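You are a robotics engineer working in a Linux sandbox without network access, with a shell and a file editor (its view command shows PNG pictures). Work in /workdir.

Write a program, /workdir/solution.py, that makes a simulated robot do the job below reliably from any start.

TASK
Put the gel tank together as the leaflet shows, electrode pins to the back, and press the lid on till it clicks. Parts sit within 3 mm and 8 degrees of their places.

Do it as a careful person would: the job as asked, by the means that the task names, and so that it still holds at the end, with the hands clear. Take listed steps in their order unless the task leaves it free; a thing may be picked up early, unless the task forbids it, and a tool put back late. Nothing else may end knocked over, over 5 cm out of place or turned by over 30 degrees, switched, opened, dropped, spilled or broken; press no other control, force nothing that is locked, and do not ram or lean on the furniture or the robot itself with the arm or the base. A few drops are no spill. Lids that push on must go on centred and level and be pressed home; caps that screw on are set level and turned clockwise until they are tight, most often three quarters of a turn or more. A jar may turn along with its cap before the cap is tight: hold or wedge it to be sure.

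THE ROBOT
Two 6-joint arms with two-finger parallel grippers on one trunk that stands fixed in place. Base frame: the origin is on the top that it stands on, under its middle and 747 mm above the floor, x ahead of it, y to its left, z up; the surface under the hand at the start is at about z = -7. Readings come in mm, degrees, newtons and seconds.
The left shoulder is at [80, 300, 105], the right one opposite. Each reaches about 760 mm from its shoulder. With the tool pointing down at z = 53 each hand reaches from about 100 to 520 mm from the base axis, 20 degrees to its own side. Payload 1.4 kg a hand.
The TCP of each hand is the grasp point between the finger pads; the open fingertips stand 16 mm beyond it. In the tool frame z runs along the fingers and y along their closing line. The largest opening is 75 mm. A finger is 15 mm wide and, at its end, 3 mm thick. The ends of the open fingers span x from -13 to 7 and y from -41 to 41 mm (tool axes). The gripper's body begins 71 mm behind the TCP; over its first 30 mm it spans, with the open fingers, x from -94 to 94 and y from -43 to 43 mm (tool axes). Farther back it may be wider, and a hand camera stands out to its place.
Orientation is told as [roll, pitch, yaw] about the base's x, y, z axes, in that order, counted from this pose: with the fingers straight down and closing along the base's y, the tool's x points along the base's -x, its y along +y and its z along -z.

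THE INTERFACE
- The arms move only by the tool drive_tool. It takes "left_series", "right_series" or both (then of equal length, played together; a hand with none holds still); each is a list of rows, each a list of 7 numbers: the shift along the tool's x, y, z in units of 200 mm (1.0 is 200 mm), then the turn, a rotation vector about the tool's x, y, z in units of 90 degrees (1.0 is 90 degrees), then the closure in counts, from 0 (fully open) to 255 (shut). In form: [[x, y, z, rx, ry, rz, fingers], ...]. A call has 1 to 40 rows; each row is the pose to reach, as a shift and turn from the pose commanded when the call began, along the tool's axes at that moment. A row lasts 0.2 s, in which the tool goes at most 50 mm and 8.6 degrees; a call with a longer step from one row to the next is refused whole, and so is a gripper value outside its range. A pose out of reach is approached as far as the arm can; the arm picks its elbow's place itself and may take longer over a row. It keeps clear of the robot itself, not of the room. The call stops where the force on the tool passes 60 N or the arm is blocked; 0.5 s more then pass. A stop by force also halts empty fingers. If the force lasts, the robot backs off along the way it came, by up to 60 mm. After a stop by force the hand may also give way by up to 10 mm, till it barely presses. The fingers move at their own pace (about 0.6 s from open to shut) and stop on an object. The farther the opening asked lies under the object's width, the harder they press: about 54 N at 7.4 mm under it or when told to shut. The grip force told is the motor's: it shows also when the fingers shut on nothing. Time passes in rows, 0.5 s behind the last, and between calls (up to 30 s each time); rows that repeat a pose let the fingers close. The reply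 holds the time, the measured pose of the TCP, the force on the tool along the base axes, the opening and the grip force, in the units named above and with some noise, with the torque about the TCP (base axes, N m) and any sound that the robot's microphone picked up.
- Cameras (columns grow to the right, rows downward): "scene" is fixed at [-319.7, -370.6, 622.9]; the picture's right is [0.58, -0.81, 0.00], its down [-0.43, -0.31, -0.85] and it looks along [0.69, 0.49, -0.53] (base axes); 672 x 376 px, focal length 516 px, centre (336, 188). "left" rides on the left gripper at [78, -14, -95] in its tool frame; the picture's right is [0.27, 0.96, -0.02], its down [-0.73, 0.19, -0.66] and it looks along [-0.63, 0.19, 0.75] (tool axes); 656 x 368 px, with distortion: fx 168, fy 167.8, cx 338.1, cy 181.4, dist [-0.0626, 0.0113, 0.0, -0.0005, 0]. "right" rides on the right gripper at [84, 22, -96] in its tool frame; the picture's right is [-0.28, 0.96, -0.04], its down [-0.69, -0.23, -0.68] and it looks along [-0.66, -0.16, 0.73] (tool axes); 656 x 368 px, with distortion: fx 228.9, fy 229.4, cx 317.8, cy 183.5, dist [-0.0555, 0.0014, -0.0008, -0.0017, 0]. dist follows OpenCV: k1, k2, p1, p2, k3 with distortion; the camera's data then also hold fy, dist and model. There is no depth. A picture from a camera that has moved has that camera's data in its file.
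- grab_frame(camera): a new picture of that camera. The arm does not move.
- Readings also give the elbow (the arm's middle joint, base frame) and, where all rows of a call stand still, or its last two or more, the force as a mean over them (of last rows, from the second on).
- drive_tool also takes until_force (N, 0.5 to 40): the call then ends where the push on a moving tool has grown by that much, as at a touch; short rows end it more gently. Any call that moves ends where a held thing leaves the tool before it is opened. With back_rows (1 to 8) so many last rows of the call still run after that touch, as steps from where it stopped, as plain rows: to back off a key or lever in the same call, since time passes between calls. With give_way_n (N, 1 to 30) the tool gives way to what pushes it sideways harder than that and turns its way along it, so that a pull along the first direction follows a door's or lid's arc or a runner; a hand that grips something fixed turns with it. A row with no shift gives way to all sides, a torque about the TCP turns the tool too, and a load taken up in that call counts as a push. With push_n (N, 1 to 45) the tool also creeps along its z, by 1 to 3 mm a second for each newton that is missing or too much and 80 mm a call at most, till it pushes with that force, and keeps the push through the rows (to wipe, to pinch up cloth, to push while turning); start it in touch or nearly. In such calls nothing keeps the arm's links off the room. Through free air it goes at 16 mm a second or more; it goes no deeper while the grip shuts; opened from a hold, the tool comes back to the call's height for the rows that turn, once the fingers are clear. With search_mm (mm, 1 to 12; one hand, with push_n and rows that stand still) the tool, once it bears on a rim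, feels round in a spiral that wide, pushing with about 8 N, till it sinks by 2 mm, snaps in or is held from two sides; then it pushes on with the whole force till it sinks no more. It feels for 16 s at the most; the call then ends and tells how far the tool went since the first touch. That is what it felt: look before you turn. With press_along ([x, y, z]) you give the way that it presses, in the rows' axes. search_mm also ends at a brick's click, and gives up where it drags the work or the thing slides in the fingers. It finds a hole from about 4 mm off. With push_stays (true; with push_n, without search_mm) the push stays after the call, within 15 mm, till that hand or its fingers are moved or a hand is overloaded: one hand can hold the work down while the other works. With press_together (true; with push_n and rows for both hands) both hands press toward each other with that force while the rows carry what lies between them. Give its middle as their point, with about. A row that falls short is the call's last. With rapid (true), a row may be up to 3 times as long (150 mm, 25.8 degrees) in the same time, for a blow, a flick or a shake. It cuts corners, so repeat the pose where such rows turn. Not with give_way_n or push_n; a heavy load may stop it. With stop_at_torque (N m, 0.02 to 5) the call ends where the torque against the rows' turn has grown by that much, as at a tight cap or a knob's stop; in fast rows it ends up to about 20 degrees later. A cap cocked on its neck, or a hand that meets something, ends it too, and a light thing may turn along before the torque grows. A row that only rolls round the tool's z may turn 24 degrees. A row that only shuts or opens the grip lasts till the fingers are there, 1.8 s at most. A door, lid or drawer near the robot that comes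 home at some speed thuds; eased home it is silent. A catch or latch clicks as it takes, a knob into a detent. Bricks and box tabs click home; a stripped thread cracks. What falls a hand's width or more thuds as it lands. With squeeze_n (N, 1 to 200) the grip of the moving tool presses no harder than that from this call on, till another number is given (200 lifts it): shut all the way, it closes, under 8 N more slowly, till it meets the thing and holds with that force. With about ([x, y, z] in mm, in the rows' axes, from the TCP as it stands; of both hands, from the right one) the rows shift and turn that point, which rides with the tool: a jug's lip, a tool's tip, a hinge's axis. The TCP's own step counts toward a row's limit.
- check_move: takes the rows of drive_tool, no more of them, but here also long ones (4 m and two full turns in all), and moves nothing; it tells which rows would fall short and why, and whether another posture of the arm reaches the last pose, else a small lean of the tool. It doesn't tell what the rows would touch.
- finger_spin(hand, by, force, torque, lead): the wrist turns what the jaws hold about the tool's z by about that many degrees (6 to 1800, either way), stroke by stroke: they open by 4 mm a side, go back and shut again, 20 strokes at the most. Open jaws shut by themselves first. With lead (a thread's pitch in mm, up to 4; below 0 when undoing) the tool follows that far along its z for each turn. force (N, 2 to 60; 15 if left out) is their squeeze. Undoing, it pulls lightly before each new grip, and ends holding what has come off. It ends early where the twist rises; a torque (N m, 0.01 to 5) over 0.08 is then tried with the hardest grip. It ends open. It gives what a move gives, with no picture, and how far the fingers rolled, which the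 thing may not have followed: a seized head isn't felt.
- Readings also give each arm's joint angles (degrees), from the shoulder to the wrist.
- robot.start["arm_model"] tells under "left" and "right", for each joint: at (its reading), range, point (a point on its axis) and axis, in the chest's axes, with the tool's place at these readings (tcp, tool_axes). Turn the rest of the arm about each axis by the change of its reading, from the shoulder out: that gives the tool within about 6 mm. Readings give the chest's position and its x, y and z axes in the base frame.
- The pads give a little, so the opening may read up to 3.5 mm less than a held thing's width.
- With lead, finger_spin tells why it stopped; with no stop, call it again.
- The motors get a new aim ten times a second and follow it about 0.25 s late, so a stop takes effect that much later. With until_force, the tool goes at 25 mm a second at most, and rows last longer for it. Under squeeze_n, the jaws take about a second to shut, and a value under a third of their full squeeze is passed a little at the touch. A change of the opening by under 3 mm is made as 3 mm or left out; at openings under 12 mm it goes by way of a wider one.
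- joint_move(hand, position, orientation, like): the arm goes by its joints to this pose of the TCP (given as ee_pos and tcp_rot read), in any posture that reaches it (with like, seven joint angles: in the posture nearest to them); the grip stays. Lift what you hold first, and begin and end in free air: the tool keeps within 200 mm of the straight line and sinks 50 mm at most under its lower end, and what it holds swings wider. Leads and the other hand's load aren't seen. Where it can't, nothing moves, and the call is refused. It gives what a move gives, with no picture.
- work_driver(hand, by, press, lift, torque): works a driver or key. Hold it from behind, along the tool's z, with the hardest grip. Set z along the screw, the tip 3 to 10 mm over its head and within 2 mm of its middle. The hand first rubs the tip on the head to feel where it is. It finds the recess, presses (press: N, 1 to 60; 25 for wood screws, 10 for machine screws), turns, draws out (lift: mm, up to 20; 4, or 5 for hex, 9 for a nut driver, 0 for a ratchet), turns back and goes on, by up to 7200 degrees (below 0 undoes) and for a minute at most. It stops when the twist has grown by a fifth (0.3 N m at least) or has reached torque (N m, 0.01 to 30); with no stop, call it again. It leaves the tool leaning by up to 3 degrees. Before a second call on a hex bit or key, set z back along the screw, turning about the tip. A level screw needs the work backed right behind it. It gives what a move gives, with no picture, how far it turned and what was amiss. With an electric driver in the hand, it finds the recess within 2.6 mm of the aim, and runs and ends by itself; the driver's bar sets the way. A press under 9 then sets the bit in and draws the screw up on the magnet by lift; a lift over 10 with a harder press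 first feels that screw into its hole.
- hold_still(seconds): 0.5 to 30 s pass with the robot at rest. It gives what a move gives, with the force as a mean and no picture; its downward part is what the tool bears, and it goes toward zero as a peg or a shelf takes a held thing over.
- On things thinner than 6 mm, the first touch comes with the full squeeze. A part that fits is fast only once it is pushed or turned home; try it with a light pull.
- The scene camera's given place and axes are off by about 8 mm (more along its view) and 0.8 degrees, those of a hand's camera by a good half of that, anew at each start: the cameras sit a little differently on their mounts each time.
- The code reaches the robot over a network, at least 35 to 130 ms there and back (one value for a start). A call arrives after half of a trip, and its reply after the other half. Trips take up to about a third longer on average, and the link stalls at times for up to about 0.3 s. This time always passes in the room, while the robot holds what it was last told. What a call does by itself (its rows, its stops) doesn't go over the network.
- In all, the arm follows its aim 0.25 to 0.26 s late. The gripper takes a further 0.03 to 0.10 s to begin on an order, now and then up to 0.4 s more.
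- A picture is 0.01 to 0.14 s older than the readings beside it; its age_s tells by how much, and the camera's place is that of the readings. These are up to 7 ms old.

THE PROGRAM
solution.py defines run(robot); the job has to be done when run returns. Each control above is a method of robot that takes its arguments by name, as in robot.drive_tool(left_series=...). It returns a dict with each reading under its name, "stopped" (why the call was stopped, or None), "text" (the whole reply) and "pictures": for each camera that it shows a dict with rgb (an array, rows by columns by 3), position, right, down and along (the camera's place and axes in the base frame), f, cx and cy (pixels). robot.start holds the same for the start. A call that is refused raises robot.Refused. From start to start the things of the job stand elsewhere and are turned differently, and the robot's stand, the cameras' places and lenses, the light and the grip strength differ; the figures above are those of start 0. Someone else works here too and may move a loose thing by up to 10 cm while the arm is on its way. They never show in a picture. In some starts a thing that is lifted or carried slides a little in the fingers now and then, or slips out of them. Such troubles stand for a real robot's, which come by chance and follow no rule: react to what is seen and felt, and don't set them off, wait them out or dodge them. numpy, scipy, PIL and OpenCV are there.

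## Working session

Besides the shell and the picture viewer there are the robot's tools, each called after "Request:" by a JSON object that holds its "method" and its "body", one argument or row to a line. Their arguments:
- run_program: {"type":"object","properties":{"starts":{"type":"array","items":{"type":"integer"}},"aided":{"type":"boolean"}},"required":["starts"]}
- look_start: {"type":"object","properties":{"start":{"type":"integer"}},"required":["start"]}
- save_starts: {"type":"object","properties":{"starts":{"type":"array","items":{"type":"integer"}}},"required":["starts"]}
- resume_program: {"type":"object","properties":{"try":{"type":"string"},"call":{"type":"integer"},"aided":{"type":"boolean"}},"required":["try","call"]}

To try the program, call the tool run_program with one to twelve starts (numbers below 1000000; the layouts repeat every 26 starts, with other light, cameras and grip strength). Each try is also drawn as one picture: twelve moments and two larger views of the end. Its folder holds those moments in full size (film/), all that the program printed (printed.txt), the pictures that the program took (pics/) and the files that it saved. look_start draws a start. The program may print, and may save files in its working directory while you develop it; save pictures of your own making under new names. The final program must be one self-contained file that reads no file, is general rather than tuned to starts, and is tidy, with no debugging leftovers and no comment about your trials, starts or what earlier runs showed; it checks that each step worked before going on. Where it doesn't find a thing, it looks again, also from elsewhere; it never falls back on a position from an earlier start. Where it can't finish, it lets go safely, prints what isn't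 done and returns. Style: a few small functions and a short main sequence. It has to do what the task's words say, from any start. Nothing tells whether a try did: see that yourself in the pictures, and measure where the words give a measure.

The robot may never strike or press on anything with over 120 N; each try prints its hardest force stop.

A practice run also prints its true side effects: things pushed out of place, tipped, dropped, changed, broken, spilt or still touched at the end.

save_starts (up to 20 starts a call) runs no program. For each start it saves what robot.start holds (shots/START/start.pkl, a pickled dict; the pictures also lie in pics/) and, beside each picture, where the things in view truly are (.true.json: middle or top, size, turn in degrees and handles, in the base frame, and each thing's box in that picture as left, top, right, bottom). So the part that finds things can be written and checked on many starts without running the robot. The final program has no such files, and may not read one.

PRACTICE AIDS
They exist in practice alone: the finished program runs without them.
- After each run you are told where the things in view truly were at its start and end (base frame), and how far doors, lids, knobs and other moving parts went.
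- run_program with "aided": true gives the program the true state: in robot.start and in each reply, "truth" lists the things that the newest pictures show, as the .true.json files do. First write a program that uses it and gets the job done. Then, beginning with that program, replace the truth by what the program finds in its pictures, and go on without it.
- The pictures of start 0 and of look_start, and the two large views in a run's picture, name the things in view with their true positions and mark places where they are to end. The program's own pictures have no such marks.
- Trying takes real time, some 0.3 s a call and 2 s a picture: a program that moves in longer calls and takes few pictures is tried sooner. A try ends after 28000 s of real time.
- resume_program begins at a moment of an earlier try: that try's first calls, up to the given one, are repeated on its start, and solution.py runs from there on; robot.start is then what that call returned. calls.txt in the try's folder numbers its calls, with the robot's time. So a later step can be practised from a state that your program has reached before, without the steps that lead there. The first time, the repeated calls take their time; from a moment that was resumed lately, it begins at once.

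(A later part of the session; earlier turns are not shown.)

```bash
cd /workdir && cat src/1_*.py src/2_*.py
```

```text
"""Put the gel tank together: electrodes, tray, gates, combs, lid.

Every picture of a hand camera is matched, edge by edge, against models of the kit. A Kalman
filter turns the matches into the places of the parts and the errors of both arms. All poses are
in the kit's frame and at its nominal size: origin on the board under the tank's middle, x to
the right, y to the back, z up; lengths in mm, angles in degrees.
"""
import contextlib
import copy
import functools
import itertools
from collections import namedtuple

import cv2
import numpy as np
from numpy.linalg import inv, norm
from scipy.linalg import block_diag
from scipy.spatial.transform import Rotation

RANDOM = np.random.default_rng(0)
BOTH = (-1, 1)
WIDEST, FINGERTIP = 75, 16


class Trouble(Exception):
    """A step did not work out."""


# ---------------------------------------------------------------- poses

def twist(vector):
    """Poses from shifts and rotation vectors, six numbers each."""
    vector = np.asarray(vector, float)
    poses = np.tile(np.eye(4), vector.shape[:-1] + (1, 1))
    turns = Rotation.from_rotvec(np.radians(vector[..., 3:]).reshape(-1, 3)).as_matrix()
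    poses[..., :3, :3] = turns.reshape(vector.shape[:-1] + (3, 3))
    poses[..., :3, 3] = vector[..., :3]
    return poses


def untwist(poses):
    turns = Rotation.from_matrix(poses[..., :3, :3].reshape(-1, 3, 3)).as_rotvec(degrees=True)
    return np.concatenate([poses[..., :3, 3], turns.reshape(poses.shape[:-2] + (3,))], -1)


def pose(x=0, y=0, z=0, rx=0, ry=0, rz=0):
    return twist(np.stack(np.broadcast_arrays(x, y, z, rx, ry, rz), -1))


def pointing(x, y, z, heading, lean):
    """A tool that points down and leans toward its heading, with its camera behind."""
    return pose(x, y, z, rz=heading) @ pose(ry=180 - np.asarray(lean))


def turned(poses, vectors):
    return vectors @ np.swapaxes(poses[..., :3, :3], -1, -2)


def moved(poses, points):
    return turned(poses, points) + poses[..., None, :3, 3]


def apart(one, other):
    """How far two poses differ, counting a degree as a millimetre."""
    return norm(untwist(inv(one) @ other), axis=-1)


def tilt(poses):
    """The angle between a pose's z axis and the vertical."""
    return np.degrees(np.arccos(np.minimum(abs(poses[..., 2, 2]), 1)))


def levelled(where):
    """The pose with its steepest axis stood upright, if it is nearly so."""
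    axis = where[:3, abs(where[2, :3]).argmax()]
    about, turn = pose(*where[:3, 3]), np.degrees(np.cross(axis * np.sign(axis[2]), [0, 0, 1]))
    return about @ pose(0, 0, 0, *turn) @ inv(about) @ where if norm(turn) < 14 else where


def unit(vectors):
    return vectors / (norm(vectors, axis=-1, keepdims=True) + 1e-9)


def ramp(value, zero, one):
    return np.clip((value - zero) / (one - zero), 0, 1)


def grid(*axes):
    return [mesh.ravel() for mesh in np.meshgrid(*axes, indexing="ij")]


# ---------------------------------------------------------------- shapes

def rectangle(x0, x1, y0, y1, z):
    return [(x0, y0, z), (x1, y0, z), (x1, y1, z), (x0, y1, z)]


def box(half_x, half_y, bottom, top, x=0, y=0):
    """A list of one solid. A solid is convex and given by its two level faces."""
    return [[rectangle(x - half_x, x + half_x, y - half_y, y + half_y, z) for z in (bottom, top)]]


def post(radius, bottom, top, x, y):
    turns = np.radians(np.arange(0, 360, 30))
    return [[[(x + radius * np.cos(a), y + radius * np.sin(a), z) for a in turns]
             for z in (bottom, top)]]


def fence(half_x, half_y, wall, bottom, top, x=0, y=0):
    """Four walls round an opening of the given size."""
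    return [solid for side in BOTH for solid in
            box(wall / 2, half_y + wall, bottom, top, x + side * (half_x + wall / 2), y)
            + box(half_x, wall / 2, bottom, top, x, y + side * (half_y + wall / 2))]


def notched_walls(half_x, notches, x=0, y=0):
    """The two walls of the tray or of a rack."""
    ends = [-half_x] + [notch + side * 3.6 for notch in notches for side in BOTH] + [half_x]
    teeth = [solid for side in BOTH for a, b in zip(ends[::2], ends[1::2])
             for solid in box((b - a) / 2, 1.9, 18, 26, x + (a + b) / 2, y + side * 26)]
    return teeth + box(half_x, 1.9, 0, 18, x, y - 26) + box(half_x, 1.9, 0, 18, x, y + 26)


def faces(solid):
    """The outward planes of a solid: its sides, then its two level faces."""
    first, second = np.array(solid, float)
    sides = unit(np.cross(np.roll(first, -1, 0) - first, second - first))
    normals = np.vstack([sides, [[0, 0, 1]] * 2])
    anchors = np.vstack([first, first[0], second[0]])
    normals *= np.sign((normals * (anchors - np.mean(solid, (0, 1)))).sum(1))[:, None]
    return np.c_[normals, -(normals * anchors).sum(1)]


def edge_points(solid):
    """Points along a solid's edges, each with the edge's direction and its two faces' normals."""
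    first, second = np.array(solid, float)
    normals, count = faces(solid)[:, :3], len(first)
    for i, j in zip(range(count), np.roll(range(count), -1)):
        edges = (first[i], first[j], -2), (second[i], second[j], -1), (first[j], second[j], j)
        for a, b, k in edges:
            steps = int(np.clip(norm(b - a) / 2.2, 1, 120))
            for share in (np.arange(steps) + 0.501) / steps:
                yield a + share * (b - a), unit(b - a), normals[i], normals[k]


class Shape:
    """A rigid thing of convex solids: opaque ones, and unseen ones that only take up room.
    Paint lists points that show a known colour; rounded edges appear inset by the bevel."""

    def __init__(self, opaque, unseen=(), paint=(), bevel=0.25):
        solids = [*opaque, *unseen]
        planes = [faces(solid) for solid in solids]
        self.planes = np.array([np.resize(p, (max(map(len, planes)), 4)) for p in planes])
        self.opaque, self.bevel = self.planes[:len(opaque)], bevel
        self.paint = [(colour, np.array(points, float)) for colour, points in paint]
        rows = [np.array(list(edge_points(solid))) for solid in solids]
        self.skin, self.corners = np.concatenate(rows)[:, 0], [np.vstack(solid) for solid in solids]
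        points, along, one, other = np.concatenate(rows[:len(opaque)]).transpose(1, 0, 2)
        keep = 1 == sum(self.distance(points + 0.05 * (a * one + b * other), self.opaque) < 0
                        for a in BOTH for b in BOTH)
        self.along, self.normals = along[keep], np.stack([one[keep], other[keep]])
        self.sharp = (one * other).sum(1)[keep] < 0.7
        self.points = points[keep] - bevel * self.sharp[:, None] * self.normals.sum(0)

    def distance(self, points, planes=None):
        """About how far each point lies outside the solids; negative inside."""
        planes = self.planes if planes is None else planes
        return (np.inner(points, planes[..., :3]) + planes[..., 3]).max(-1).min(-1)

    def hides(self, points, eye, margin):
        """Which lines of sight pass through the opaque solids, grown by the margin."""
        near, far = (np.inner(p, self.opaque[..., :3]) + self.opaque[..., 3] - margin
                     for p in (points, eye))
        cut = near / (near - far + 1e-12)
        enter = np.where(near > 0, np.where(far > 0, 2, cut), 0).max(-1)
        leave = np.where((far > 0) & (near <= 0), cut, 1).min(-1)
        return (enter < leave).any(-1)

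    def facing(self, eye, index=slice(None)):
        """For each edge point, how many of its two faces look toward the eye."""
        normals = self.normals[:, index]
        return (np.inner(eye, normals) > (normals * self.points[index]).sum(-1)).sum(-2)

    def shows(self, eye, index=slice(None)):
        facing = self.facing(eye, index)
        return (facing == 1) | ((facing == 2) & self.sharp[index])


def gap(one, one_pose, other, other_pose):
    """The least distance between two shapes."""
    between = inv(one_pose) @ other_pose
    return min(one.distance(moved(between, other.skin)).min(),
               other.distance(moved(inv(between), one.skin)).min())


@functools.cache
def hand_shape(opening):
    """The gripper in its tool frame: wedge-shaped fingers, body, heel, wrist and camera."""
    sections = [(-7.6, 8.4, 1.8, 11.4), (-27, 10, 5.9, -16.8), (-55, 11.4, 21.6, -58),
                (-60, 11.4, 21.6, -66)]
    fingers, tips = [], []
    for side in BOTH:
        levels = [rectangle(far, near, side * opening / 2, side * (opening / 2 + thick), z)
                  for far, near, thick, z in sections]
        fingers += zip(levels, levels[1:])
        tips += box(7, 1.5, 4, FINGERTIP - 1.5, 0, side * (opening / 2 + 1.5))
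    body, heel = box(46, max(50, opening / 2 + 23), -110, -66, -34), box(17, 30, -110, -71, -97)
    wrist, camera = box(75, 70, -270, -110, -44), box(27, 45, -135, -78, 88)
    return Shape(fingers + body, unseen=tips + heel + wrist + camera, bevel=0)


# ---------------------------------------------------------------- the kit

TABLE, FLOOR, PLATFORM, RIM, TANK_TOP, PIN_TOP = -8, 8.3, 26, 30, 68, 85
SLOT_X, GATE_NOTCHES, COMB_NOTCHES = 92, (-52, 52), (-26, 0, 26)
GATE_RACK, COMB_RACK = (34, (-18, 18), 175, -60), (48.5, (-33, 0, 33), -270, -30)
HOLDERS = [(175, 85), (-175, -85)]
RACK_NOTCHES = [(x + notch, y) for _, row, x, y in (GATE_RACK, COMB_RACK) for notch in row]
GATE_HANGS, COMB_HANGS = 4.5, 5.5
LEAFLET = pose(y=172, z=TABLE, rx=62)


def kit_shape():
    """The board with its racks and the tank; the table and the leaflet's room are kept clear."""
    solids = box(340, 155, TABLE, 0) + notched_walls(*GATE_RACK) + notched_walls(*COMB_RACK)
    solids += box(68, 47.5, FLOOR, PLATFORM) + fence(61.2, 29.2, 3, PLATFORM, RIM)
    for side, holder in zip(BOTH, HOLDERS):
        solids += fence(6.1, 28.6, 3.8, 0, 11.8, *holder)
        solids += fence(6.1, 28.6, 3.8, FLOOR, RIM, side * SLOT_X)
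        for end in BOTH:
            solids += box(3.2, 13.2, 0, 7, side * 123.7, end * 46.3)
            solids += box(13.2, 3.2, 0, 7, side * 113.7, end * 56.3)
    leaflet = [rectangle(-240, 300, 170, 400, TABLE), rectangle(-240, 300, 323, 400, 280)]
    tank = box(120, 52.5, 0, FLOOR) + fence(115, 47.5, 5, 0, TANK_TOP)
    return Shape(solids, unseen=tank + box(900, 500, -60, TABLE) + [leaflet], bevel=0)


def electrode_shape(colour):
    return Shape(box(5.5, 28, 0, 56) + post(1.9, 56, 76, 0, 18),
                 paint=[(colour, [(0, y, z) for y in (-20, 0, 20) for z in (20, 35, 50)]),
                        ("warm", [(0, 18, z) for z in (63, 66, 69, 72)])])


KIT = kit_shape()
TRAY = Shape(box(60, 27.9, 0, 4.5) + notched_walls(60, sorted(GATE_NOTCHES + COMB_NOTCHES)),
             paint=[("white", [(x, y, z) for x in (-52, -20, 20, 52)
                               for y, z in ((-26, 14), (0, 4), (26, 14))])], bevel=0)
GATE = Shape(box(3, 32, 13.7, 33.7) + box(3, 22.7, 0, 13.7), bevel=0.18)
COMB = Shape(box(3, 32, 12.5, 32.5), unseen=box(1, 21, 0, 12.5),
             paint=[("warm", [(0, y, z) for y in (-27, -10, 10, 27) for z in (24, 31)]
                     + [(0, y, 6) for y in (-16, -8, 8, 16)])], bevel=0.05)
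LID = Shape(box(27.5, 7.3, 12.7, 32.8) + post(9.1, 12.7, 27, -SLOT_X, 18)
            + post(9.1, 12.7, 27, SLOT_X, 18),
            unseen=box(120, 52.5, 7.7, 12.7) + fence(111, 44, 3, 0, 7.7),
            paint=[("blue", [(x, 0, z) for x in (-20, 0, 20) for z in (17, 27)]),
                   ("red", [(SLOT_X + x, 18 + y, 20) for x in (-4, 4) for y in (-4, 4)]),
                   ("black", [(x - SLOT_X, 18 + y, 20) for x in (-4, 4) for y in (-4, 4)])])


# ---------------------------------------------------------------- pictures

Match = namedtuple("Match", "pose weight pull score")
SWELL = 0.2


class View:
    """A picture with its lens; pose is the camera's place in the kit's frame, once known."""

    def __init__(self, picture):
        self.picture = picture
        self.rgb = cv2.GaussianBlur(np.asarray(picture["rgb"], np.float32), (0, 0), 0.5)
        self.slopes = [cv2.Scharr(self.rgb, -1, *order) / 32 for order in ((1, 0), (0, 1))]
        self.faint = max(5.0, 2.5 * float(np.median(norm(self.slopes[0], axis=2))))
        self.free = np.zeros(self.rgb.shape[:2], np.uint8)
        self.free[3:-3, 3:-3] = 1
        self.known, self.pose = np.zeros_like(self.free), None

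    def project(self, points):
        """The pixels of points given in the camera's frame."""
        lens = self.picture
        k1, k2, p1, p2, k3 = map(float, lens["dist"])
        depth = np.maximum(points[..., 2], 0.01)
        x, y = points[..., 0] / depth, points[..., 1] / depth
        r2 = np.minimum(x * x + y * y, 5)
        bend = 1 + r2 * (k1 + r2 * (k2 + r2 * k3)) + np.clip(2 * (p1 * y + p2 * x), -0.1, 0.1)
        return np.stack([(x * bend + p2 * r2) * lens["f"] + lens["cx"] - 0.5,
                         (y * bend + p1 * r2) * lens["fy"] + lens["cy"] - 0.5], -1)

    def cells(self, points):
        """Row and column of each point, and whether the picture shows that pixel."""
        last = np.array(self.free.shape[::-1]) - 1
        column, row = np.moveaxis(np.clip(self.project(points) + 0.5, 0, last).astype(int), -1, 0)
        central = points[..., 0] ** 2 + points[..., 1] ** 2 < 4 * points[..., 2].clip(0) ** 2
        return row, column, central & (self.free[row, column] > 0)

    def across(self, points, along):
        """The normals, in the picture, of edges through these points."""
        return unit(self.project(points + along) - self.project(points))[..., ::-1] * [-1, 1]

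    def cover(self, shape, placed):
        """Mark the pixels that a shape, placed in the camera's frame, covers."""
        points = moved(placed, shape.skin)
        for planes in shape.opaque:
            own = (shape.distance(shape.skin, planes[None]) < 0.1) & (points[:, 2] > 5)
            outline = cv2.convexHull(self.project(points[own]).astype(np.int32))
            cv2.fillConvexPoly(self.free, outline, 0)
            cv2.polylines(self.free, [outline], True, 0, 5)

    def edges_near(self, pixels, normals, reach):
        """Offsets and strengths of the clearest edges that cross each pixel's normal."""
        steps = np.arange(-reach - 1, reach + 1.1, 0.5)
        along = normals[:, ::-1] * [1, -1]
        spots = [(pixels + shift * along)[:, None] + steps[:, None] * normals[:, None]
                 for shift in (-1.2, 0, 1.2)]
        slopes = np.mean([[cv2.remap(slope, spot.astype(np.float32), None, cv2.INTER_CUBIC)
                           for slope in self.slopes] for spot in spots], 0)
        rise, skew = (norm(np.einsum("dmkc,md->mkc", slopes, way), axis=2)
                      for way in (normals, along))
        before, here, after = rise[:, :-2], rise[:, 1:-1], rise[:, 2:]
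        peak = (here >= before) & (here > after) & (skew[:, 1:-1] < 0.5 * here)
        strength = peak * here ** 2 / (here ** 2 + self.faint ** 2)
        strength *= np.sqrt(here / (cv2.dilate(here, np.ones((1, 13))) + 1e-9))
        offset = steps[1:-1] + peak * (after - before) / (4 * abs(2 * here - before - after) + 1e-9)
        best = np.argsort(-strength, axis=1)[:, :2 + reach // 3]
        return np.take_along_axis(offset, best, 1), np.take_along_axis(strength, best, 1)

    def edge_maps(self):
        """For twelve directions, how much unexplained edge stands out near each pixel."""
        x, y = self.slopes * (1 - cv2.dilate(self.known, np.ones((5, 5))))[..., None]
        xx, yy, xy = (cv2.GaussianBlur(p.sum(2), (0, 0), 0.8) for p in (x * x, y * y, x * y))
        maps = []
        for angle in np.radians(np.arange(0, 360, 30)):
            edge = ((xx - yy) * np.cos(angle) + 2 * xy * np.sin(angle)) / (
                xx + yy + 1.5 * self.faint ** 2)
            edge = cv2.dilate(np.float32(edge.clip(0) ** 2), np.ones((3, 3)))
            maps.append(cv2.GaussianBlur(edge, (0, 0), 1.5) - 0.6 * cv2.blur(edge, (25, 25)))
        return np.array(maps, np.float16)

    def colours(self):
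        """How well each pixel fits each paint, judged against the board's own colour."""
        board = np.stack(grid(range(-320, 321, 10), range(-140, 141, 10), 0), 1)
        row, column, seen = self.cells(moved(inv(self.pose), board))
        ground = np.median(self.rgb[row[seen], column[seen]], 0) if seen.any() else 128
        red, _, blue = np.moveaxis((self.rgb + 8) / (ground + 8), 2, 0)
        cream = ramp(red / blue, 1.04, 1.14) * ramp(red, 0.55, 0.85)
        return dict(vivid_colours(self.rgb), white=np.maximum(ramp(red, 1.1, 1.5), cream),
                    black=ramp(np.maximum(red, blue), 0.85, 0.5), blue=ramp(blue / red, 1.1, 1.35))


def vivid_colours(rgb):
    """Maps of red, and of warm: orange, brass, yellow or green."""
    hue, saturation, value = np.moveaxis(cv2.cvtColor(rgb, cv2.COLOR_RGB2HSV), 2, 0)
    vivid = ramp(saturation * value / (value + 20), 0.2, 0.36)
    return dict(red=vivid * ramp(abs((hue + 185) % 360 - 180), 26, 16),
                warm=vivid * ramp(hue, 6, 14) * ramp(hue, 165, 150))


def pull_to_edges(offset, strength, slope, mean, cov):
    """The twist that best lays model points on picture edges, from many tries within its prior."""
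    firmness = inv(cov)
    tries = np.vstack([0 * mean, RANDOM.multivariate_normal(mean, cov, 300, method="eigh")])
    widest = np.clip(np.sqrt((slope @ cov * slope).sum(1).mean()), 1, 3)
    for width, keep in zip(np.geomspace(widest, 0.8, 7), (20, 20, 10, 6, 3, 1, 1)):
        miss = offset - (tries @ slope.T)[..., None]
        like = strength * np.exp(-0.5 * (miss / width) ** 2)
        pick = like.argmax(2)[..., None]
        miss, like = (np.take_along_axis(a, pick, 2)[..., 0] for a in (miss, like))
        back = (mean - tries) @ firmness
        best = np.argsort((back * (mean - tries)).sum(1) - 1.5 * like.sum(1))[:keep]
        weight = (slope.T * like[best, None]) @ slope
        pull = (like * miss)[best] @ slope
        step = np.linalg.solve(weight + firmness, (pull + back[best])[..., None])[..., 0]
        tries = tries[best] + step
    return tries[0], weight[0], pull[0] - weight[0] @ step[0], like[best[0]].mean()


def match(view, shape, index, expected, cov):
    """Fit the given edge points of a shape, expected at a pose in the camera's frame. Glare and
    blur make outlines swell or shrink a little; that is fitted along and then left out."""
    placed, points = expected, shape.points[index]
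    nudged = np.array([*moved(twist(0.01 * np.eye(6)), points),
                       points + 0.01 * unit(shape.normals.sum(0))[index]])
    cov = block_diag(cov, SWELL ** 2)
    for share in (1, 0.3):
        pixels = view.project(moved(placed, points))
        normals = view.across(moved(placed, points), turned(placed, shape.along[index]))
        slope = ((view.project(moved(placed, nudged)) - pixels) * normals).sum(2).T / 0.01
        reach = int(np.clip(3 * share * np.sqrt((slope @ cov * slope).sum(1)).max(), 3, 24))
        step, weight, pull, score = pull_to_edges(*view.edges_near(pixels, normals, reach), slope,
                                                  np.r_[untwist(inv(placed) @ expected), 0], cov)
        placed = placed @ twist(step[:6])
    share = weight[:6, 6] / (weight[6, 6] + SWELL ** -2)
    return Match(placed, weight[:6, :6] - np.outer(share, weight[6, :6]),
                 pull[:6] - share * (pull[6] - step[6] / SWELL ** 2), score)


def visible(view, shape, placed, others=()):
    """Evenly spaced edge points of a shape that neither it nor the other shapes hide."""
    eye, points = inv(placed)[:3, 3], moved(placed, shape.points)
    row, column, seen = view.cells(points)
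    sideways = abs((unit(shape.points - eye) * shape.along).sum(1)) < 0.95
    index = np.flatnonzero(seen & sideways & shape.shows(eye))
    index = index[~shape.hides(shape.points[index], eye, -0.03 - shape.bevel)]
    for other, where, margin in others:
        back = inv(where)
        index = index[~other.hides(moved(back, points[index]), back[:3, 3], margin)]
    return index[np.unique(row[index] // 3 * 1000 + column[index] // 3, return_index=True)[1]]


def edge_score(view, shape, placed, count):
    """For many poses in the camera's frame: the summed edge response, and the points in view."""
    index = np.linspace(0, len(shape.points) - 1, count).astype(int)
    points = moved(placed, shape.points[index]).astype(np.float32)
    normals = view.across(points, turned(placed, shape.along[index]).astype(np.float32))
    direction = np.rint(np.arctan2(normals[..., 1], normals[..., 0]) * 12 / np.pi).astype(int) % 12
    row, column, seen = view.cells(points)
    seen &= shape.shows(-np.einsum("nji,nj->ni", placed[:, :3, :3], placed[:, :3, 3]), index)
    return (view.edge_maps[direction, row, column] * seen).sum(1, float), seen.sum(1)


def paint_scores(views, shape, poses):
    """For each paint of a shape, the share of its points that show it; a half if none is seen."""
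    scores = []
    for colour, points in shape.paint:
        hits, count = 0.25, 0.5
        for view in views:
            row, column, seen = view.cells(moved(inv(view.pose) @ poses, points))
            hits = hits + (view.colours[colour][row, column] * seen).sum(-1)
            count = count + seen.sum(-1)
        scores.append(hits / count)
    return scores


def climb(poses, score, spread, rounds=6):
    """Improve each pose by random steps that shrink; the best comes first."""
    for size in np.geomspace(1, 0.25, rounds):
        steps = RANDOM.normal(size=(len(poses), 40, 6)) * spread * size
        steps[:, 0] = 0
        tries = poses[:, None] @ twist(steps)
        scores = score(tries.reshape(-1, 4, 4)).reshape(len(poses), -1)
        poses = tries[np.arange(len(poses)), scores.argmax(1)]
    return poses[np.argsort(-scores.max(1))]


def blobs(mask, count):
    """The pixels, as column and row, of the largest patches of a mask."""
    _, labels, stats, _ = cv2.connectedComponentsWithStats(mask.astype(np.uint8))
    largest = 1 + np.argsort(-stats[1:, cv2.CC_STAT_AREA])[:count]
    return [np.argwhere(labels == i)[:, ::-1] for i in largest if stats[i, cv2.CC_STAT_AREA] > 20]


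# ---------------------------------------------------------------- what is known

class Belief:
    """A Kalman filter over the kit's place and size, the arms' errors and the parts' poses."""

    def __init__(self):
        self.mean, self.cov = np.zeros(0), np.zeros((0, 0))

    def add(self, spread):
        self.mean = np.r_[self.mean, np.zeros(len(spread))]
        self.cov = block_diag(self.cov, np.diag(np.square(spread)))
        return slice(len(self.mean) - len(spread), len(self.mean))

    def loosen(self, span, spread, keep=1.0):
        self.mean[span] *= keep
        self.cov[span] *= keep
        self.cov[:, span] *= keep
        self.cov[span, span] += np.diag(np.square(spread))

    def linearise(self, predict, around):
        states = self.mean + np.vstack([0 * self.mean, 1e-4 * np.eye(len(self.mean))])
        twists = untwist(inv(around) @ predict(states))
        return twists[0], (twists[1:] - twists[0]).T / 1e-4

    def expect(self, predict):
        """A pose that depends on the state, with its covariance."""
        expected = predict(self.mean)
        slope = self.linearise(predict, expected)[1]
        return expected, slope @ self.cov @ slope.T

    def fuse(self, predict, found):
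        prior = self.mean
        for _ in range(4):
            miss, slope = self.linearise(predict, found.pose)
            gain = self.cov @ slope.T @ inv(np.eye(6) + found.weight @ slope @ self.cov @ slope.T)
            surprise = slope @ (self.mean - prior) - miss
            self.mean = prior + gain @ (found.pull + found.weight @ surprise)
        cov = self.cov - gain @ found.weight @ slope @ self.cov
        self.cov = (cov + cov.T) / 2
```

```bash
cd /workdir && cat src/3_*.py src/4_*.py
```

```text
# ---------------------------------------------------------------- arms

SHOULDER, UPPER_ARM, FOREARM, WRIST, TCP = (20, 0, 105), 264, 252.2, 74, (44, 0, 166)
JOINT_LOW, JOINT_HIGH = np.array([[-110, -40, 22, -70, -80, -114], [110, 110, 150, 99.5, 80, 114]])
JOINT_USUAL = np.array([0, 25, 65, 90, 0, 0])
PLAY = np.array([0.8, 0.8, 0.6, 0.15, 0.15, 0.15])
FRICTION = np.array([0.18, 0.3, 0.3, 0.25, 0.25, 0.25])
SAFE_HEIGHT = PIN_TOP + 14


def forward(joints):
    """The tool's pose over the arm's foot."""
    swing, shoulder, elbow, pitch, side, roll = np.moveaxis(joints, -1, 0)
    return (pose(rz=swing) @ pose(*SHOULDER, ry=shoulder) @ pose(z=UPPER_ARM, ry=elbow)
            @ pose(z=FOREARM, ry=pitch) @ pose(z=WRIST, rx=side) @ pose(rz=roll) @ pose(*TCP))


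def backward(tools):
    """The joints for tool poses over the arm's foot; the elbow is straight where out of reach."""
    x, y, z = np.moveaxis(tools[..., :3, 3] - tools[..., :3, :3] @ TCP, -1, 0)
    swing = np.arctan2(y, x)
    turn = pose(rz=-np.degrees(swing)) @ tools
    down = np.arctan2(turn[..., 0, 2], turn[..., 2, 2]) % (2 * np.pi)
    out = np.hypot(x, y) - SHOULDER[0] - WRIST * np.sin(down)
    up = z - SHOULDER[2] - WRIST * np.cos(down)
    stretch = (out ** 2 + up ** 2 - UPPER_ARM ** 2 - FOREARM ** 2) / (2 * UPPER_ARM * FOREARM)
    elbow = np.arccos(np.clip(stretch, -1, 1))
    shoulder = np.arctan2(out, up) - np.arctan2(FOREARM * np.sin(elbow),
                                                UPPER_ARM + FOREARM * np.cos(elbow))
    side = -np.arcsin(np.clip(turn[..., 1, 2], -1, 1))
    roll = np.arctan2(turn[..., 1, 0], turn[..., 1, 1])
    return np.degrees(np.stack([swing, shoulder, elbow, down - shoulder - elbow, side, roll], -1))


def between(start, end, step):
    """Poses from start to end that are at most a step, or 8 degrees, apart."""
    change = untwist(inv(start) @ end)
    count = int(max(norm(change[:3]) / step, norm(change[3:]) / 8)) + 1
    return list(start @ twist(np.outer(np.arange(1, count + 1) / count, change)))


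class Arm:
    """One arm with its camera. Its readings are corrected by the errors learnt from pictures."""

    def __init__(self, bench, name, side):
        self.bench, self.robot, self.belief = bench, bench.robot, bench.belief
        self.name, self.side, self.held, self.sag = name, side, None, 0
        self.foot = pose(*self.robot.start["arm_model"][name]["point"][0][:2])
        self.stand = self.belief.add([3, 3, 3, 0.8, 0.8, 0.1])
        self.offsets = self.belief.add([1.5, 2, 2, 2.5, 2, 2.5])
        self.gains = self.belief.add([0.003, 0.01, 0.01, 0.01, 0.01, 0.003])
        self.bracket = self.belief.add([3, 3, 5, 0.3, 0.3, 0.4])
        self.play = self.belief.add(PLAY)
        self.read(self.robot.start)
        self.command, self.closure = self.foot @ forward(self.joints), 0
        picture = self.robot.start["pictures"][name]
        axes = np.array([picture[axis] for axis in ("right", "down", "along")]).T
        camera = pose(*picture["position"], *Rotation.from_matrix(axes).as_rotvec(degrees=True))
        self.mount = inv(self.command) @ camera

    def read(self, reply):
        roll, pitch, yaw = reply[self.name + "_tcp_rot"]
        tool = pose(*reply[self.name + "_ee_pos"], rz=yaw) @ pose(ry=pitch) @ pose(rx=roll)
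        self.joints = backward(inv(self.foot) @ tool @ pose(ry=180))
        self.opening = reply[self.name + "_opening"]

    def tool(self, state=None, joints=None, then=np.eye(4)):
        """Where the tool, or a frame that rides on it, truly is."""
        state = self.belief.mean if state is None else state
        joints = self.joints if joints is None else joints
        joints = joints + state[..., self.offsets] + state[..., self.gains] * (joints - JOINT_USUAL)
        tool = (inv(self.bench.kit_pose(state)) @ self.foot @ twist(state[..., self.stand])
                @ forward(joints) @ twist(state[..., self.play]) @ then)
        tool[..., :3, 3] /= self.bench.size(state)[..., None]
        return tool

    def base(self):
        return (inv(self.bench.kit_pose(self.belief.mean)) @ self.foot)[:2, 3] / self.bench.size()

    def lens(self, state):
        return self.mount @ twist(state[..., self.bracket])

    def camera(self, state):
        return self.tool(state, then=self.lens(state))

    def aim(self):
        """Where the last command should have brought the tool."""
        return self.tool(joints=backward(inv(self.foot) @ self.command) - self.sag)

    def solve(self, tools):
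        """The joint readings that put the tool at these poses."""
        state, tools = self.belief.mean, np.array(tools)
        tools[..., :3, 3] *= self.bench.size()
        joints = backward(inv(self.foot @ twist(state[self.stand])) @ self.bench.kit_pose(state)
                          @ tools @ inv(twist(state[self.play])))
        return JOINT_USUAL + (joints - state[self.offsets] - JOINT_USUAL) / (1 + state[self.gains])

    def slack(self, tools, among=slice(None)):
        """How many degrees the tightest joint has left at these poses."""
        joints = self.solve(tools)
        return np.minimum(joints - JOINT_LOW, JOINT_HIGH - joints)[..., among].min(-1)

    def send(self, commands, step=45):
        """Drive through poses given as the robot reads them; stop where the robot stops."""
        rows = [row for start, end in zip([self.command, *commands], commands)
                for row in between(start, end, step)]
        for first in range(0, len(rows), 40):
            chunk = np.array(rows[first:first + 40])
            series = untwist(inv(self.command) @ chunk) / [200, 200, 200, 90, 90, 90]
            before = forward(self.joints)
            reply = self.robot.drive_tool(
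                **{self.name + "_series": [row + [self.closure] for row in series.tolist()]})
            for arm in self.bench.arms:
                arm.read(reply)
            self.bench.clicked |= any(word in str(reply.get("heard")) for word in ("snap", "click"))
            keep = np.exp(-(apart(before, forward(self.joints)) + 8) / 80)
            self.belief.loosen(self.play, PLAY * np.sqrt(1 - keep ** 2), keep)
            self.command, reached = chunk[-1], self.foot @ forward(self.joints)
            short = "out of reach" in reply["text"] and apart(self.command, reached) > 4
            if reply["stopped"] or short:
                self.command = reached
                return dict(reply, stopped=reply["stopped"] or "out of reach")
        return reply

    def drive(self, tools, step=45):
        joints = np.clip(self.solve(tools) + self.sag, JOINT_LOW - 2.5, JOINT_HIGH + 2.5)
        return self.send(self.foot @ forward(joints), step)

    def move(self, tools, step=45):
        """Drive through free air."""
        stopped = self.drive(tools, step)["stopped"]
        if stopped:
            raise Trouble(f"the {self.name} arm was stopped: {stopped}")

    def set_jaws(self, opening):
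        self.closure = float(np.clip(255 * (1 - opening / WIDEST), 0, 255))
        self.send([self.command] * 4)

    def grips(self, width):
        return -3.5 < self.opening - width * self.bench.size() < 4

    def eased(self, tool):
        """The pose, leaning away from the arm's foot as little as brings it within reach."""
        swing = self.solve(tool)[0] - untwist(self.bench.kit_pose(self.belief.mean))[5]
        hinge = pose(*tool[:3, 3], rz=swing)
        leans = np.arange(50)
        leaning = hinge @ pose(ry=-leans) @ inv(hinge) @ tool
        return leaning[np.argmax(np.minimum(self.slack(leaning, slice(1, 4)), 0) - leans / 20)]

    def rise(self, tool):
        """The way from a pose straight up till hand and load are clear of everything."""
        skin = hand_shape(WIDEST).skin
        if self.held:
            skin = np.vstack([skin, moved(self.held.in_hand(), self.held.shape.skin)])
        path = [self.eased(tool)]
        while len(path) < 20:
            lacking = SAFE_HEIGHT - moved(path[-1], skin)[:, 2].min()
            if lacking < 1:
                break
            tool = pose(z=min(lacking, 20)) @ tool
            path.append(self.eased(tool))
        return path

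    def travel(self, goal):
        """Go up, across and down to a pose."""
        up, down = self.rise(self.aim()), self.rise(goal)[::-1]
        first, last = self.solve([up[-1], down[0]])
        count = int(norm((last - first) * [1.6, 1, 1, 0.5, 1, 1]) / 7) + 2
        across = [self.rise(tool)[-1] for tool in self.tool(joints=np.linspace(first, last, count))]
        self.move(up[1:] + across[1:-1] + down + down[-1:])

    def lower(self, goal, step=20):
        """Go down to a pose from above it."""
        path = [tool for tool in self.rise(goal)[:0:-1] if tool[2, 3] < self.aim()[2, 3]]
        self.move(path + [self.eased(goal)] * 2, step)

    def creep(self, goal, step=3):
        """Go slowly to a pose nearby, each joint led by as much as its friction holds it back."""
        first, last = self.solve([self.aim(), goal])
        lead = FRICTION * np.clip((last - first) / 0.6, -1, 1)
        self.move(self.tool(joints=np.array([first + lead, last + lead, last + lead, last])), step)

    def steady(self, goal):
        """Ease to a pose nearby with a fading tremble, which frees the joints of their friction."""
        joints = np.linspace(*self.solve([self.aim(), goal]), 6)[np.minimum(range(1, 14), 5)]
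        tremble = np.linspace(4, 0, 13) * np.resize(BOTH, 13)
        self.move(self.tool(joints=joints + np.outer(tremble, FRICTION * [1, 1, -1, 1, 1, 1])))

    def hover(self, goal):
        """Come to rest at a pose in free air, and learn how far the joints sag there."""
        self.steady(goal)
        self.sag = np.clip(self.sag + 0.75 * (self.solve(goal) - self.joints), -1.5, 1.5)

    def park(self):
        home = self.tool(joints=np.array([self.side * 30, -28, 98, 94, 0, 0]))
        if apart(self.tool(), home) > 20:
            self.travel(home)

    def take_over(self):
        for arm in self.bench.arms:
            if arm is not self:
                arm.park()


# ---------------------------------------------------------------- parts

Grasp = namedtuple("Grasp", "pose width cost")
FITS = 0.33
LYING = np.array([1.2, 1.2, 0.5, 0.7, 0.7, 1.5])
GRIPPED = np.array([0.8, 0.5, 0.8, 0.6, 1.5, 0.6])
SLIDING = np.array([0.6, 0.1, 1.5, 0.1, 1.2, 0.1])
KNOCKED = np.array([3, 3, 3, 5, 5, 5])
BOARD = np.array([1, 1, 0, 0, 0, 0.3])


def grasps(height, turn, width, cost, shifts=(0,), sides=(0,)):
    """Grips from above that close along the part's y axis, turned by the given angle."""
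    return [Grasp(pose(rz=turn + flip) @ pointing(shift, side, height, 0, lean), width,
                  cost + abs(shift) / 15)
            for flip, shift, side in itertools.product((0, 180), shifts, sides)
            for lean in range(-20, 46, 5)]


def tip_grasps(*size):
    """Grips from all sides for a fallen plate: the fingertips stay within its outline."""
    frames = [*pose(z=size[2] - 11, rz=(0, 90)), pose(z=size[2] / 2, rx=90)]
    tools = [frame @ pose(ry=lean) @ pose(rz=flip)
             for frame in frames for lean in range(0, 360, 9) for flip in (0, 180)]
    for tool, spare in itertools.product(tools, (1, 2.5)):
        across, closing, along = abs(tool[:3, :3].T)
        depth = min((np.divide(size, 2) - spare - 7 * across) / (along + 1e-6))
        if depth > -7 and tool[2, 2] < 0.6:
            yield Grasp(tool @ pose(z=min(depth, 8 - 3 * spare) - FINGERTIP), closing @ size,
                        8 + 2 * spare)


def in_racks(height):
    return [pose(*notch, height) for notch in RACK_NOTCHES]


IN_HOLDERS = [pose(*spot, rz=turn) for spot in HOLDERS for turn in (0, 180)]
ELECTRODE_GRASPS = [*grasps(46, 0, 56, 0.5), *grasps(46, 90, 11, 0, (0, -14)),
                    *tip_grasps(11, 56, 56)]
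TRAY_GRASPS = [*grasps(26, 0, 56, 0, (-39, -13, 0, 13, 39)),
               *grasps(26, 0, 4, 3, (-13, 13), (-26, 26))]
GATE_GRASPS = [*grasps(27, 0, 64, 1.5), *grasps(27, 90, 6, 0, range(-20, 21, 10)),
               *tip_grasps(6, 64, 33.7)]
COMB_GRASPS = [*grasps(26, 0, 64, 1.5), *grasps(26, 90, 6, 0, (0, -10)), *tip_grasps(6, 64, 32.5)]
LID_GRASPS = [*grasps(33, 0, 14.5, 0.5), *grasps(33, 90, 55, 0)]


class Part:
    """A loose part: its model, the ways to grip it, and where it lies or how it is held. It sinks
    into its seat by the depth; homes are its likely poses; a keyed part fits one way round only."""

    def __init__(self, belief, name, shape, grips, depth, homes=(), keyed=False):
        self.belief, self.name, self.shape, self.grasps = belief, name, shape, grips
        self.depth, self.turns = depth, (0,) if keyed else (0, 180)
        self.homes = list(homes)
        self.span = self.belief.add(LYING)
        self.anchor = self.arm = self.width = self.tried = None
        self.score = 0

    def lay(self, where, spread=LYING):
        if self.arm:
            self.arm.held, self.arm.sag = None, 0
        self.anchor, self.arm = where, None
        self.belief.loosen(self.span, spread, keep=0)

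    def hold(self, arm, grasp):
        """The pads square the part to themselves and centre it."""
        held = inv(arm.tool()) @ self.pose()
        axis = held[:3, abs(held[1, :3]).argmax()]
        held = pose(0, 0, 0, *np.degrees(np.cross(axis * np.sign(axis[1]), [0, 1, 0]))) @ held
        held[1, 3] -= (held @ grasp.pose)[1, 3]
        self.anchor, self.arm, self.width, arm.held = held, arm, grasp.width, self
        self.belief.loosen(self.span, GRIPPED, keep=0)

    def shun(self):
        """Make the grip that was tried last, and those like it, less welcome."""
        if self.tried:
            self.grasps = [Grasp(tool, width, cost + 4 * (apart(tool, self.tried.pose) < 20))
                           for tool, width, cost in self.grasps]

    def in_hand(self):
        return twist(self.belief.mean[self.span]) @ self.anchor

    def pose(self, state=None):
        state = self.belief.mean if state is None else state
        change = twist(state[..., self.span])
        if self.arm:
            return self.arm.tool(state) @ change @ self.anchor
        about = pose(*self.anchor[:3, 3])
        return about @ change @ inv(about) @ self.anchor


class Bench:
    """The robot, the kit and its parts, as far as they are known."""

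    def __init__(self, robot):
        self.robot, self.belief = robot, Belief()
        self.kit = self.belief.add([40, 120, 7, 0.01, 0.01, 7])
        self.scale = self.belief.add([0.03])
        self.arms = [Arm(self, "left", 1), Arm(self, "right", -1)]
        self.electrodes = [Part(self.belief, colour + " electrode", electrode_shape(colour),
                                ELECTRODE_GRASPS, 22, IN_HOLDERS, keyed=True)
                           for colour in ("black", "red")]
        self.tray = Part(self.belief, "tray", TRAY, TRAY_GRASPS, 4)
        self.gates = [Part(self.belief, "gate", GATE, GATE_GRASPS, 22, in_racks(GATE_HANGS))
                      for _ in GATE_NOTCHES]
        self.combs = [Part(self.belief, "comb", COMB, COMB_GRASPS, 21, in_racks(COMB_HANGS))
                      for _ in COMB_NOTCHES]
        self.lid = Part(self.belief, "lid", LID, LID_GRASPS, 22, keyed=True)
        self.parts = [*self.electrodes, self.tray, *self.gates, *self.combs, self.lid]
        self.clicked = False

    def kit_pose(self, state):
        """The kit's frame in the robot's: somewhere in front of it, and facing it."""
        return pose(x=350, z=3) @ twist(state[..., self.kit]) @ pose(rz=-90)

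    def size(self, state=None):
        return 0.97 + (self.belief.mean if state is None else state)[..., self.scale.start]

    def hand(self, tool):
        """The pose that brings a hand shape, which is in true millimetres, into the kit's frame."""
        return tool @ np.diag([1 / self.size()] * 3 + [1])

    def things(self, but=None):
        """Shape and pose of the kit and of each part that has been found."""
        return [(KIT, np.eye(4))] + [(part.shape, part.pose()) for part in self.parts
                                     if part is not but and part.anchor is not None]

    def room(self, shape, where, but=None):
        """The least distance from a shape to anything on the bench."""
        return min(gap(*thing, shape, where) for thing in self.things(but))

    def blockers(self, camera, but):
        """What may hide a part, or the kit, from a camera: shape, pose in its frame and margin."""
        things = [(shape, where, -0.5) for shape, where in self.things(but) if shape is not but]
        hands = [(hand_shape(round(arm.opening)), self.hand(arm.tool()), 1.2) for arm in self.arms]
        return [(shape, inv(camera) @ where, margin) for shape, where, margin in hands + things]

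    def track(self, view, arm, part=None):
        """Match a part, or the kit, in a picture and learn from it. Tell how well it fits."""
        shape, span, drift = KIT, self.kit, BOARD
        if part:
            shape, span, drift = part.shape, part.span, SLIDING if part.arm else LYING

        def predict(state):
            return inv(arm.camera(state)) @ (part.pose(state) if part else np.eye(4))

        self.belief.loosen(span, 0.1 * drift)
        index = visible(view, shape, predict(self.belief.mean),
                        self.blockers(arm.camera(self.belief.mean), part or KIT))
        if len(index) < 15:
            return None
        found = match(view, shape, index, *self.belief.expect(predict))
        for spread in [4 * drift, KNOCKED] if part and found.score < 0.45 else [4 * drift]:
            doubt = copy.deepcopy(self.belief)
            doubt.loosen(span, spread)
            shifted = match(view, shape, index, *doubt.expect(predict))
            if shifted.score > max(1.4 * found.score, 0.5):
                note(f'shifted {spread[-1]} {found.score:.2f} {shifted.score:.2f}', part)
                self.belief.cov, found = doubt.cov, shifted
        if found.score > FITS:
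            self.belief.fuse(predict, found)
        return found.score

    def snap(self, arm):
        return View(self.robot.grab_frame(camera=arm.name)["pictures"][arm.name])

    def look(self, arm, *parts):
        """Take a picture; locate the camera on the kit, then the given parts."""
        view = self.snap(arm)
        self.track(view, arm)
        for part in parts:
            part.score = self.track(view, arm, part)
        view.pose = arm.camera(self.belief.mean)
        view.cover(hand_shape(round(arm.opening)), inv(arm.lens(self.belief.mean)))
        return view
```

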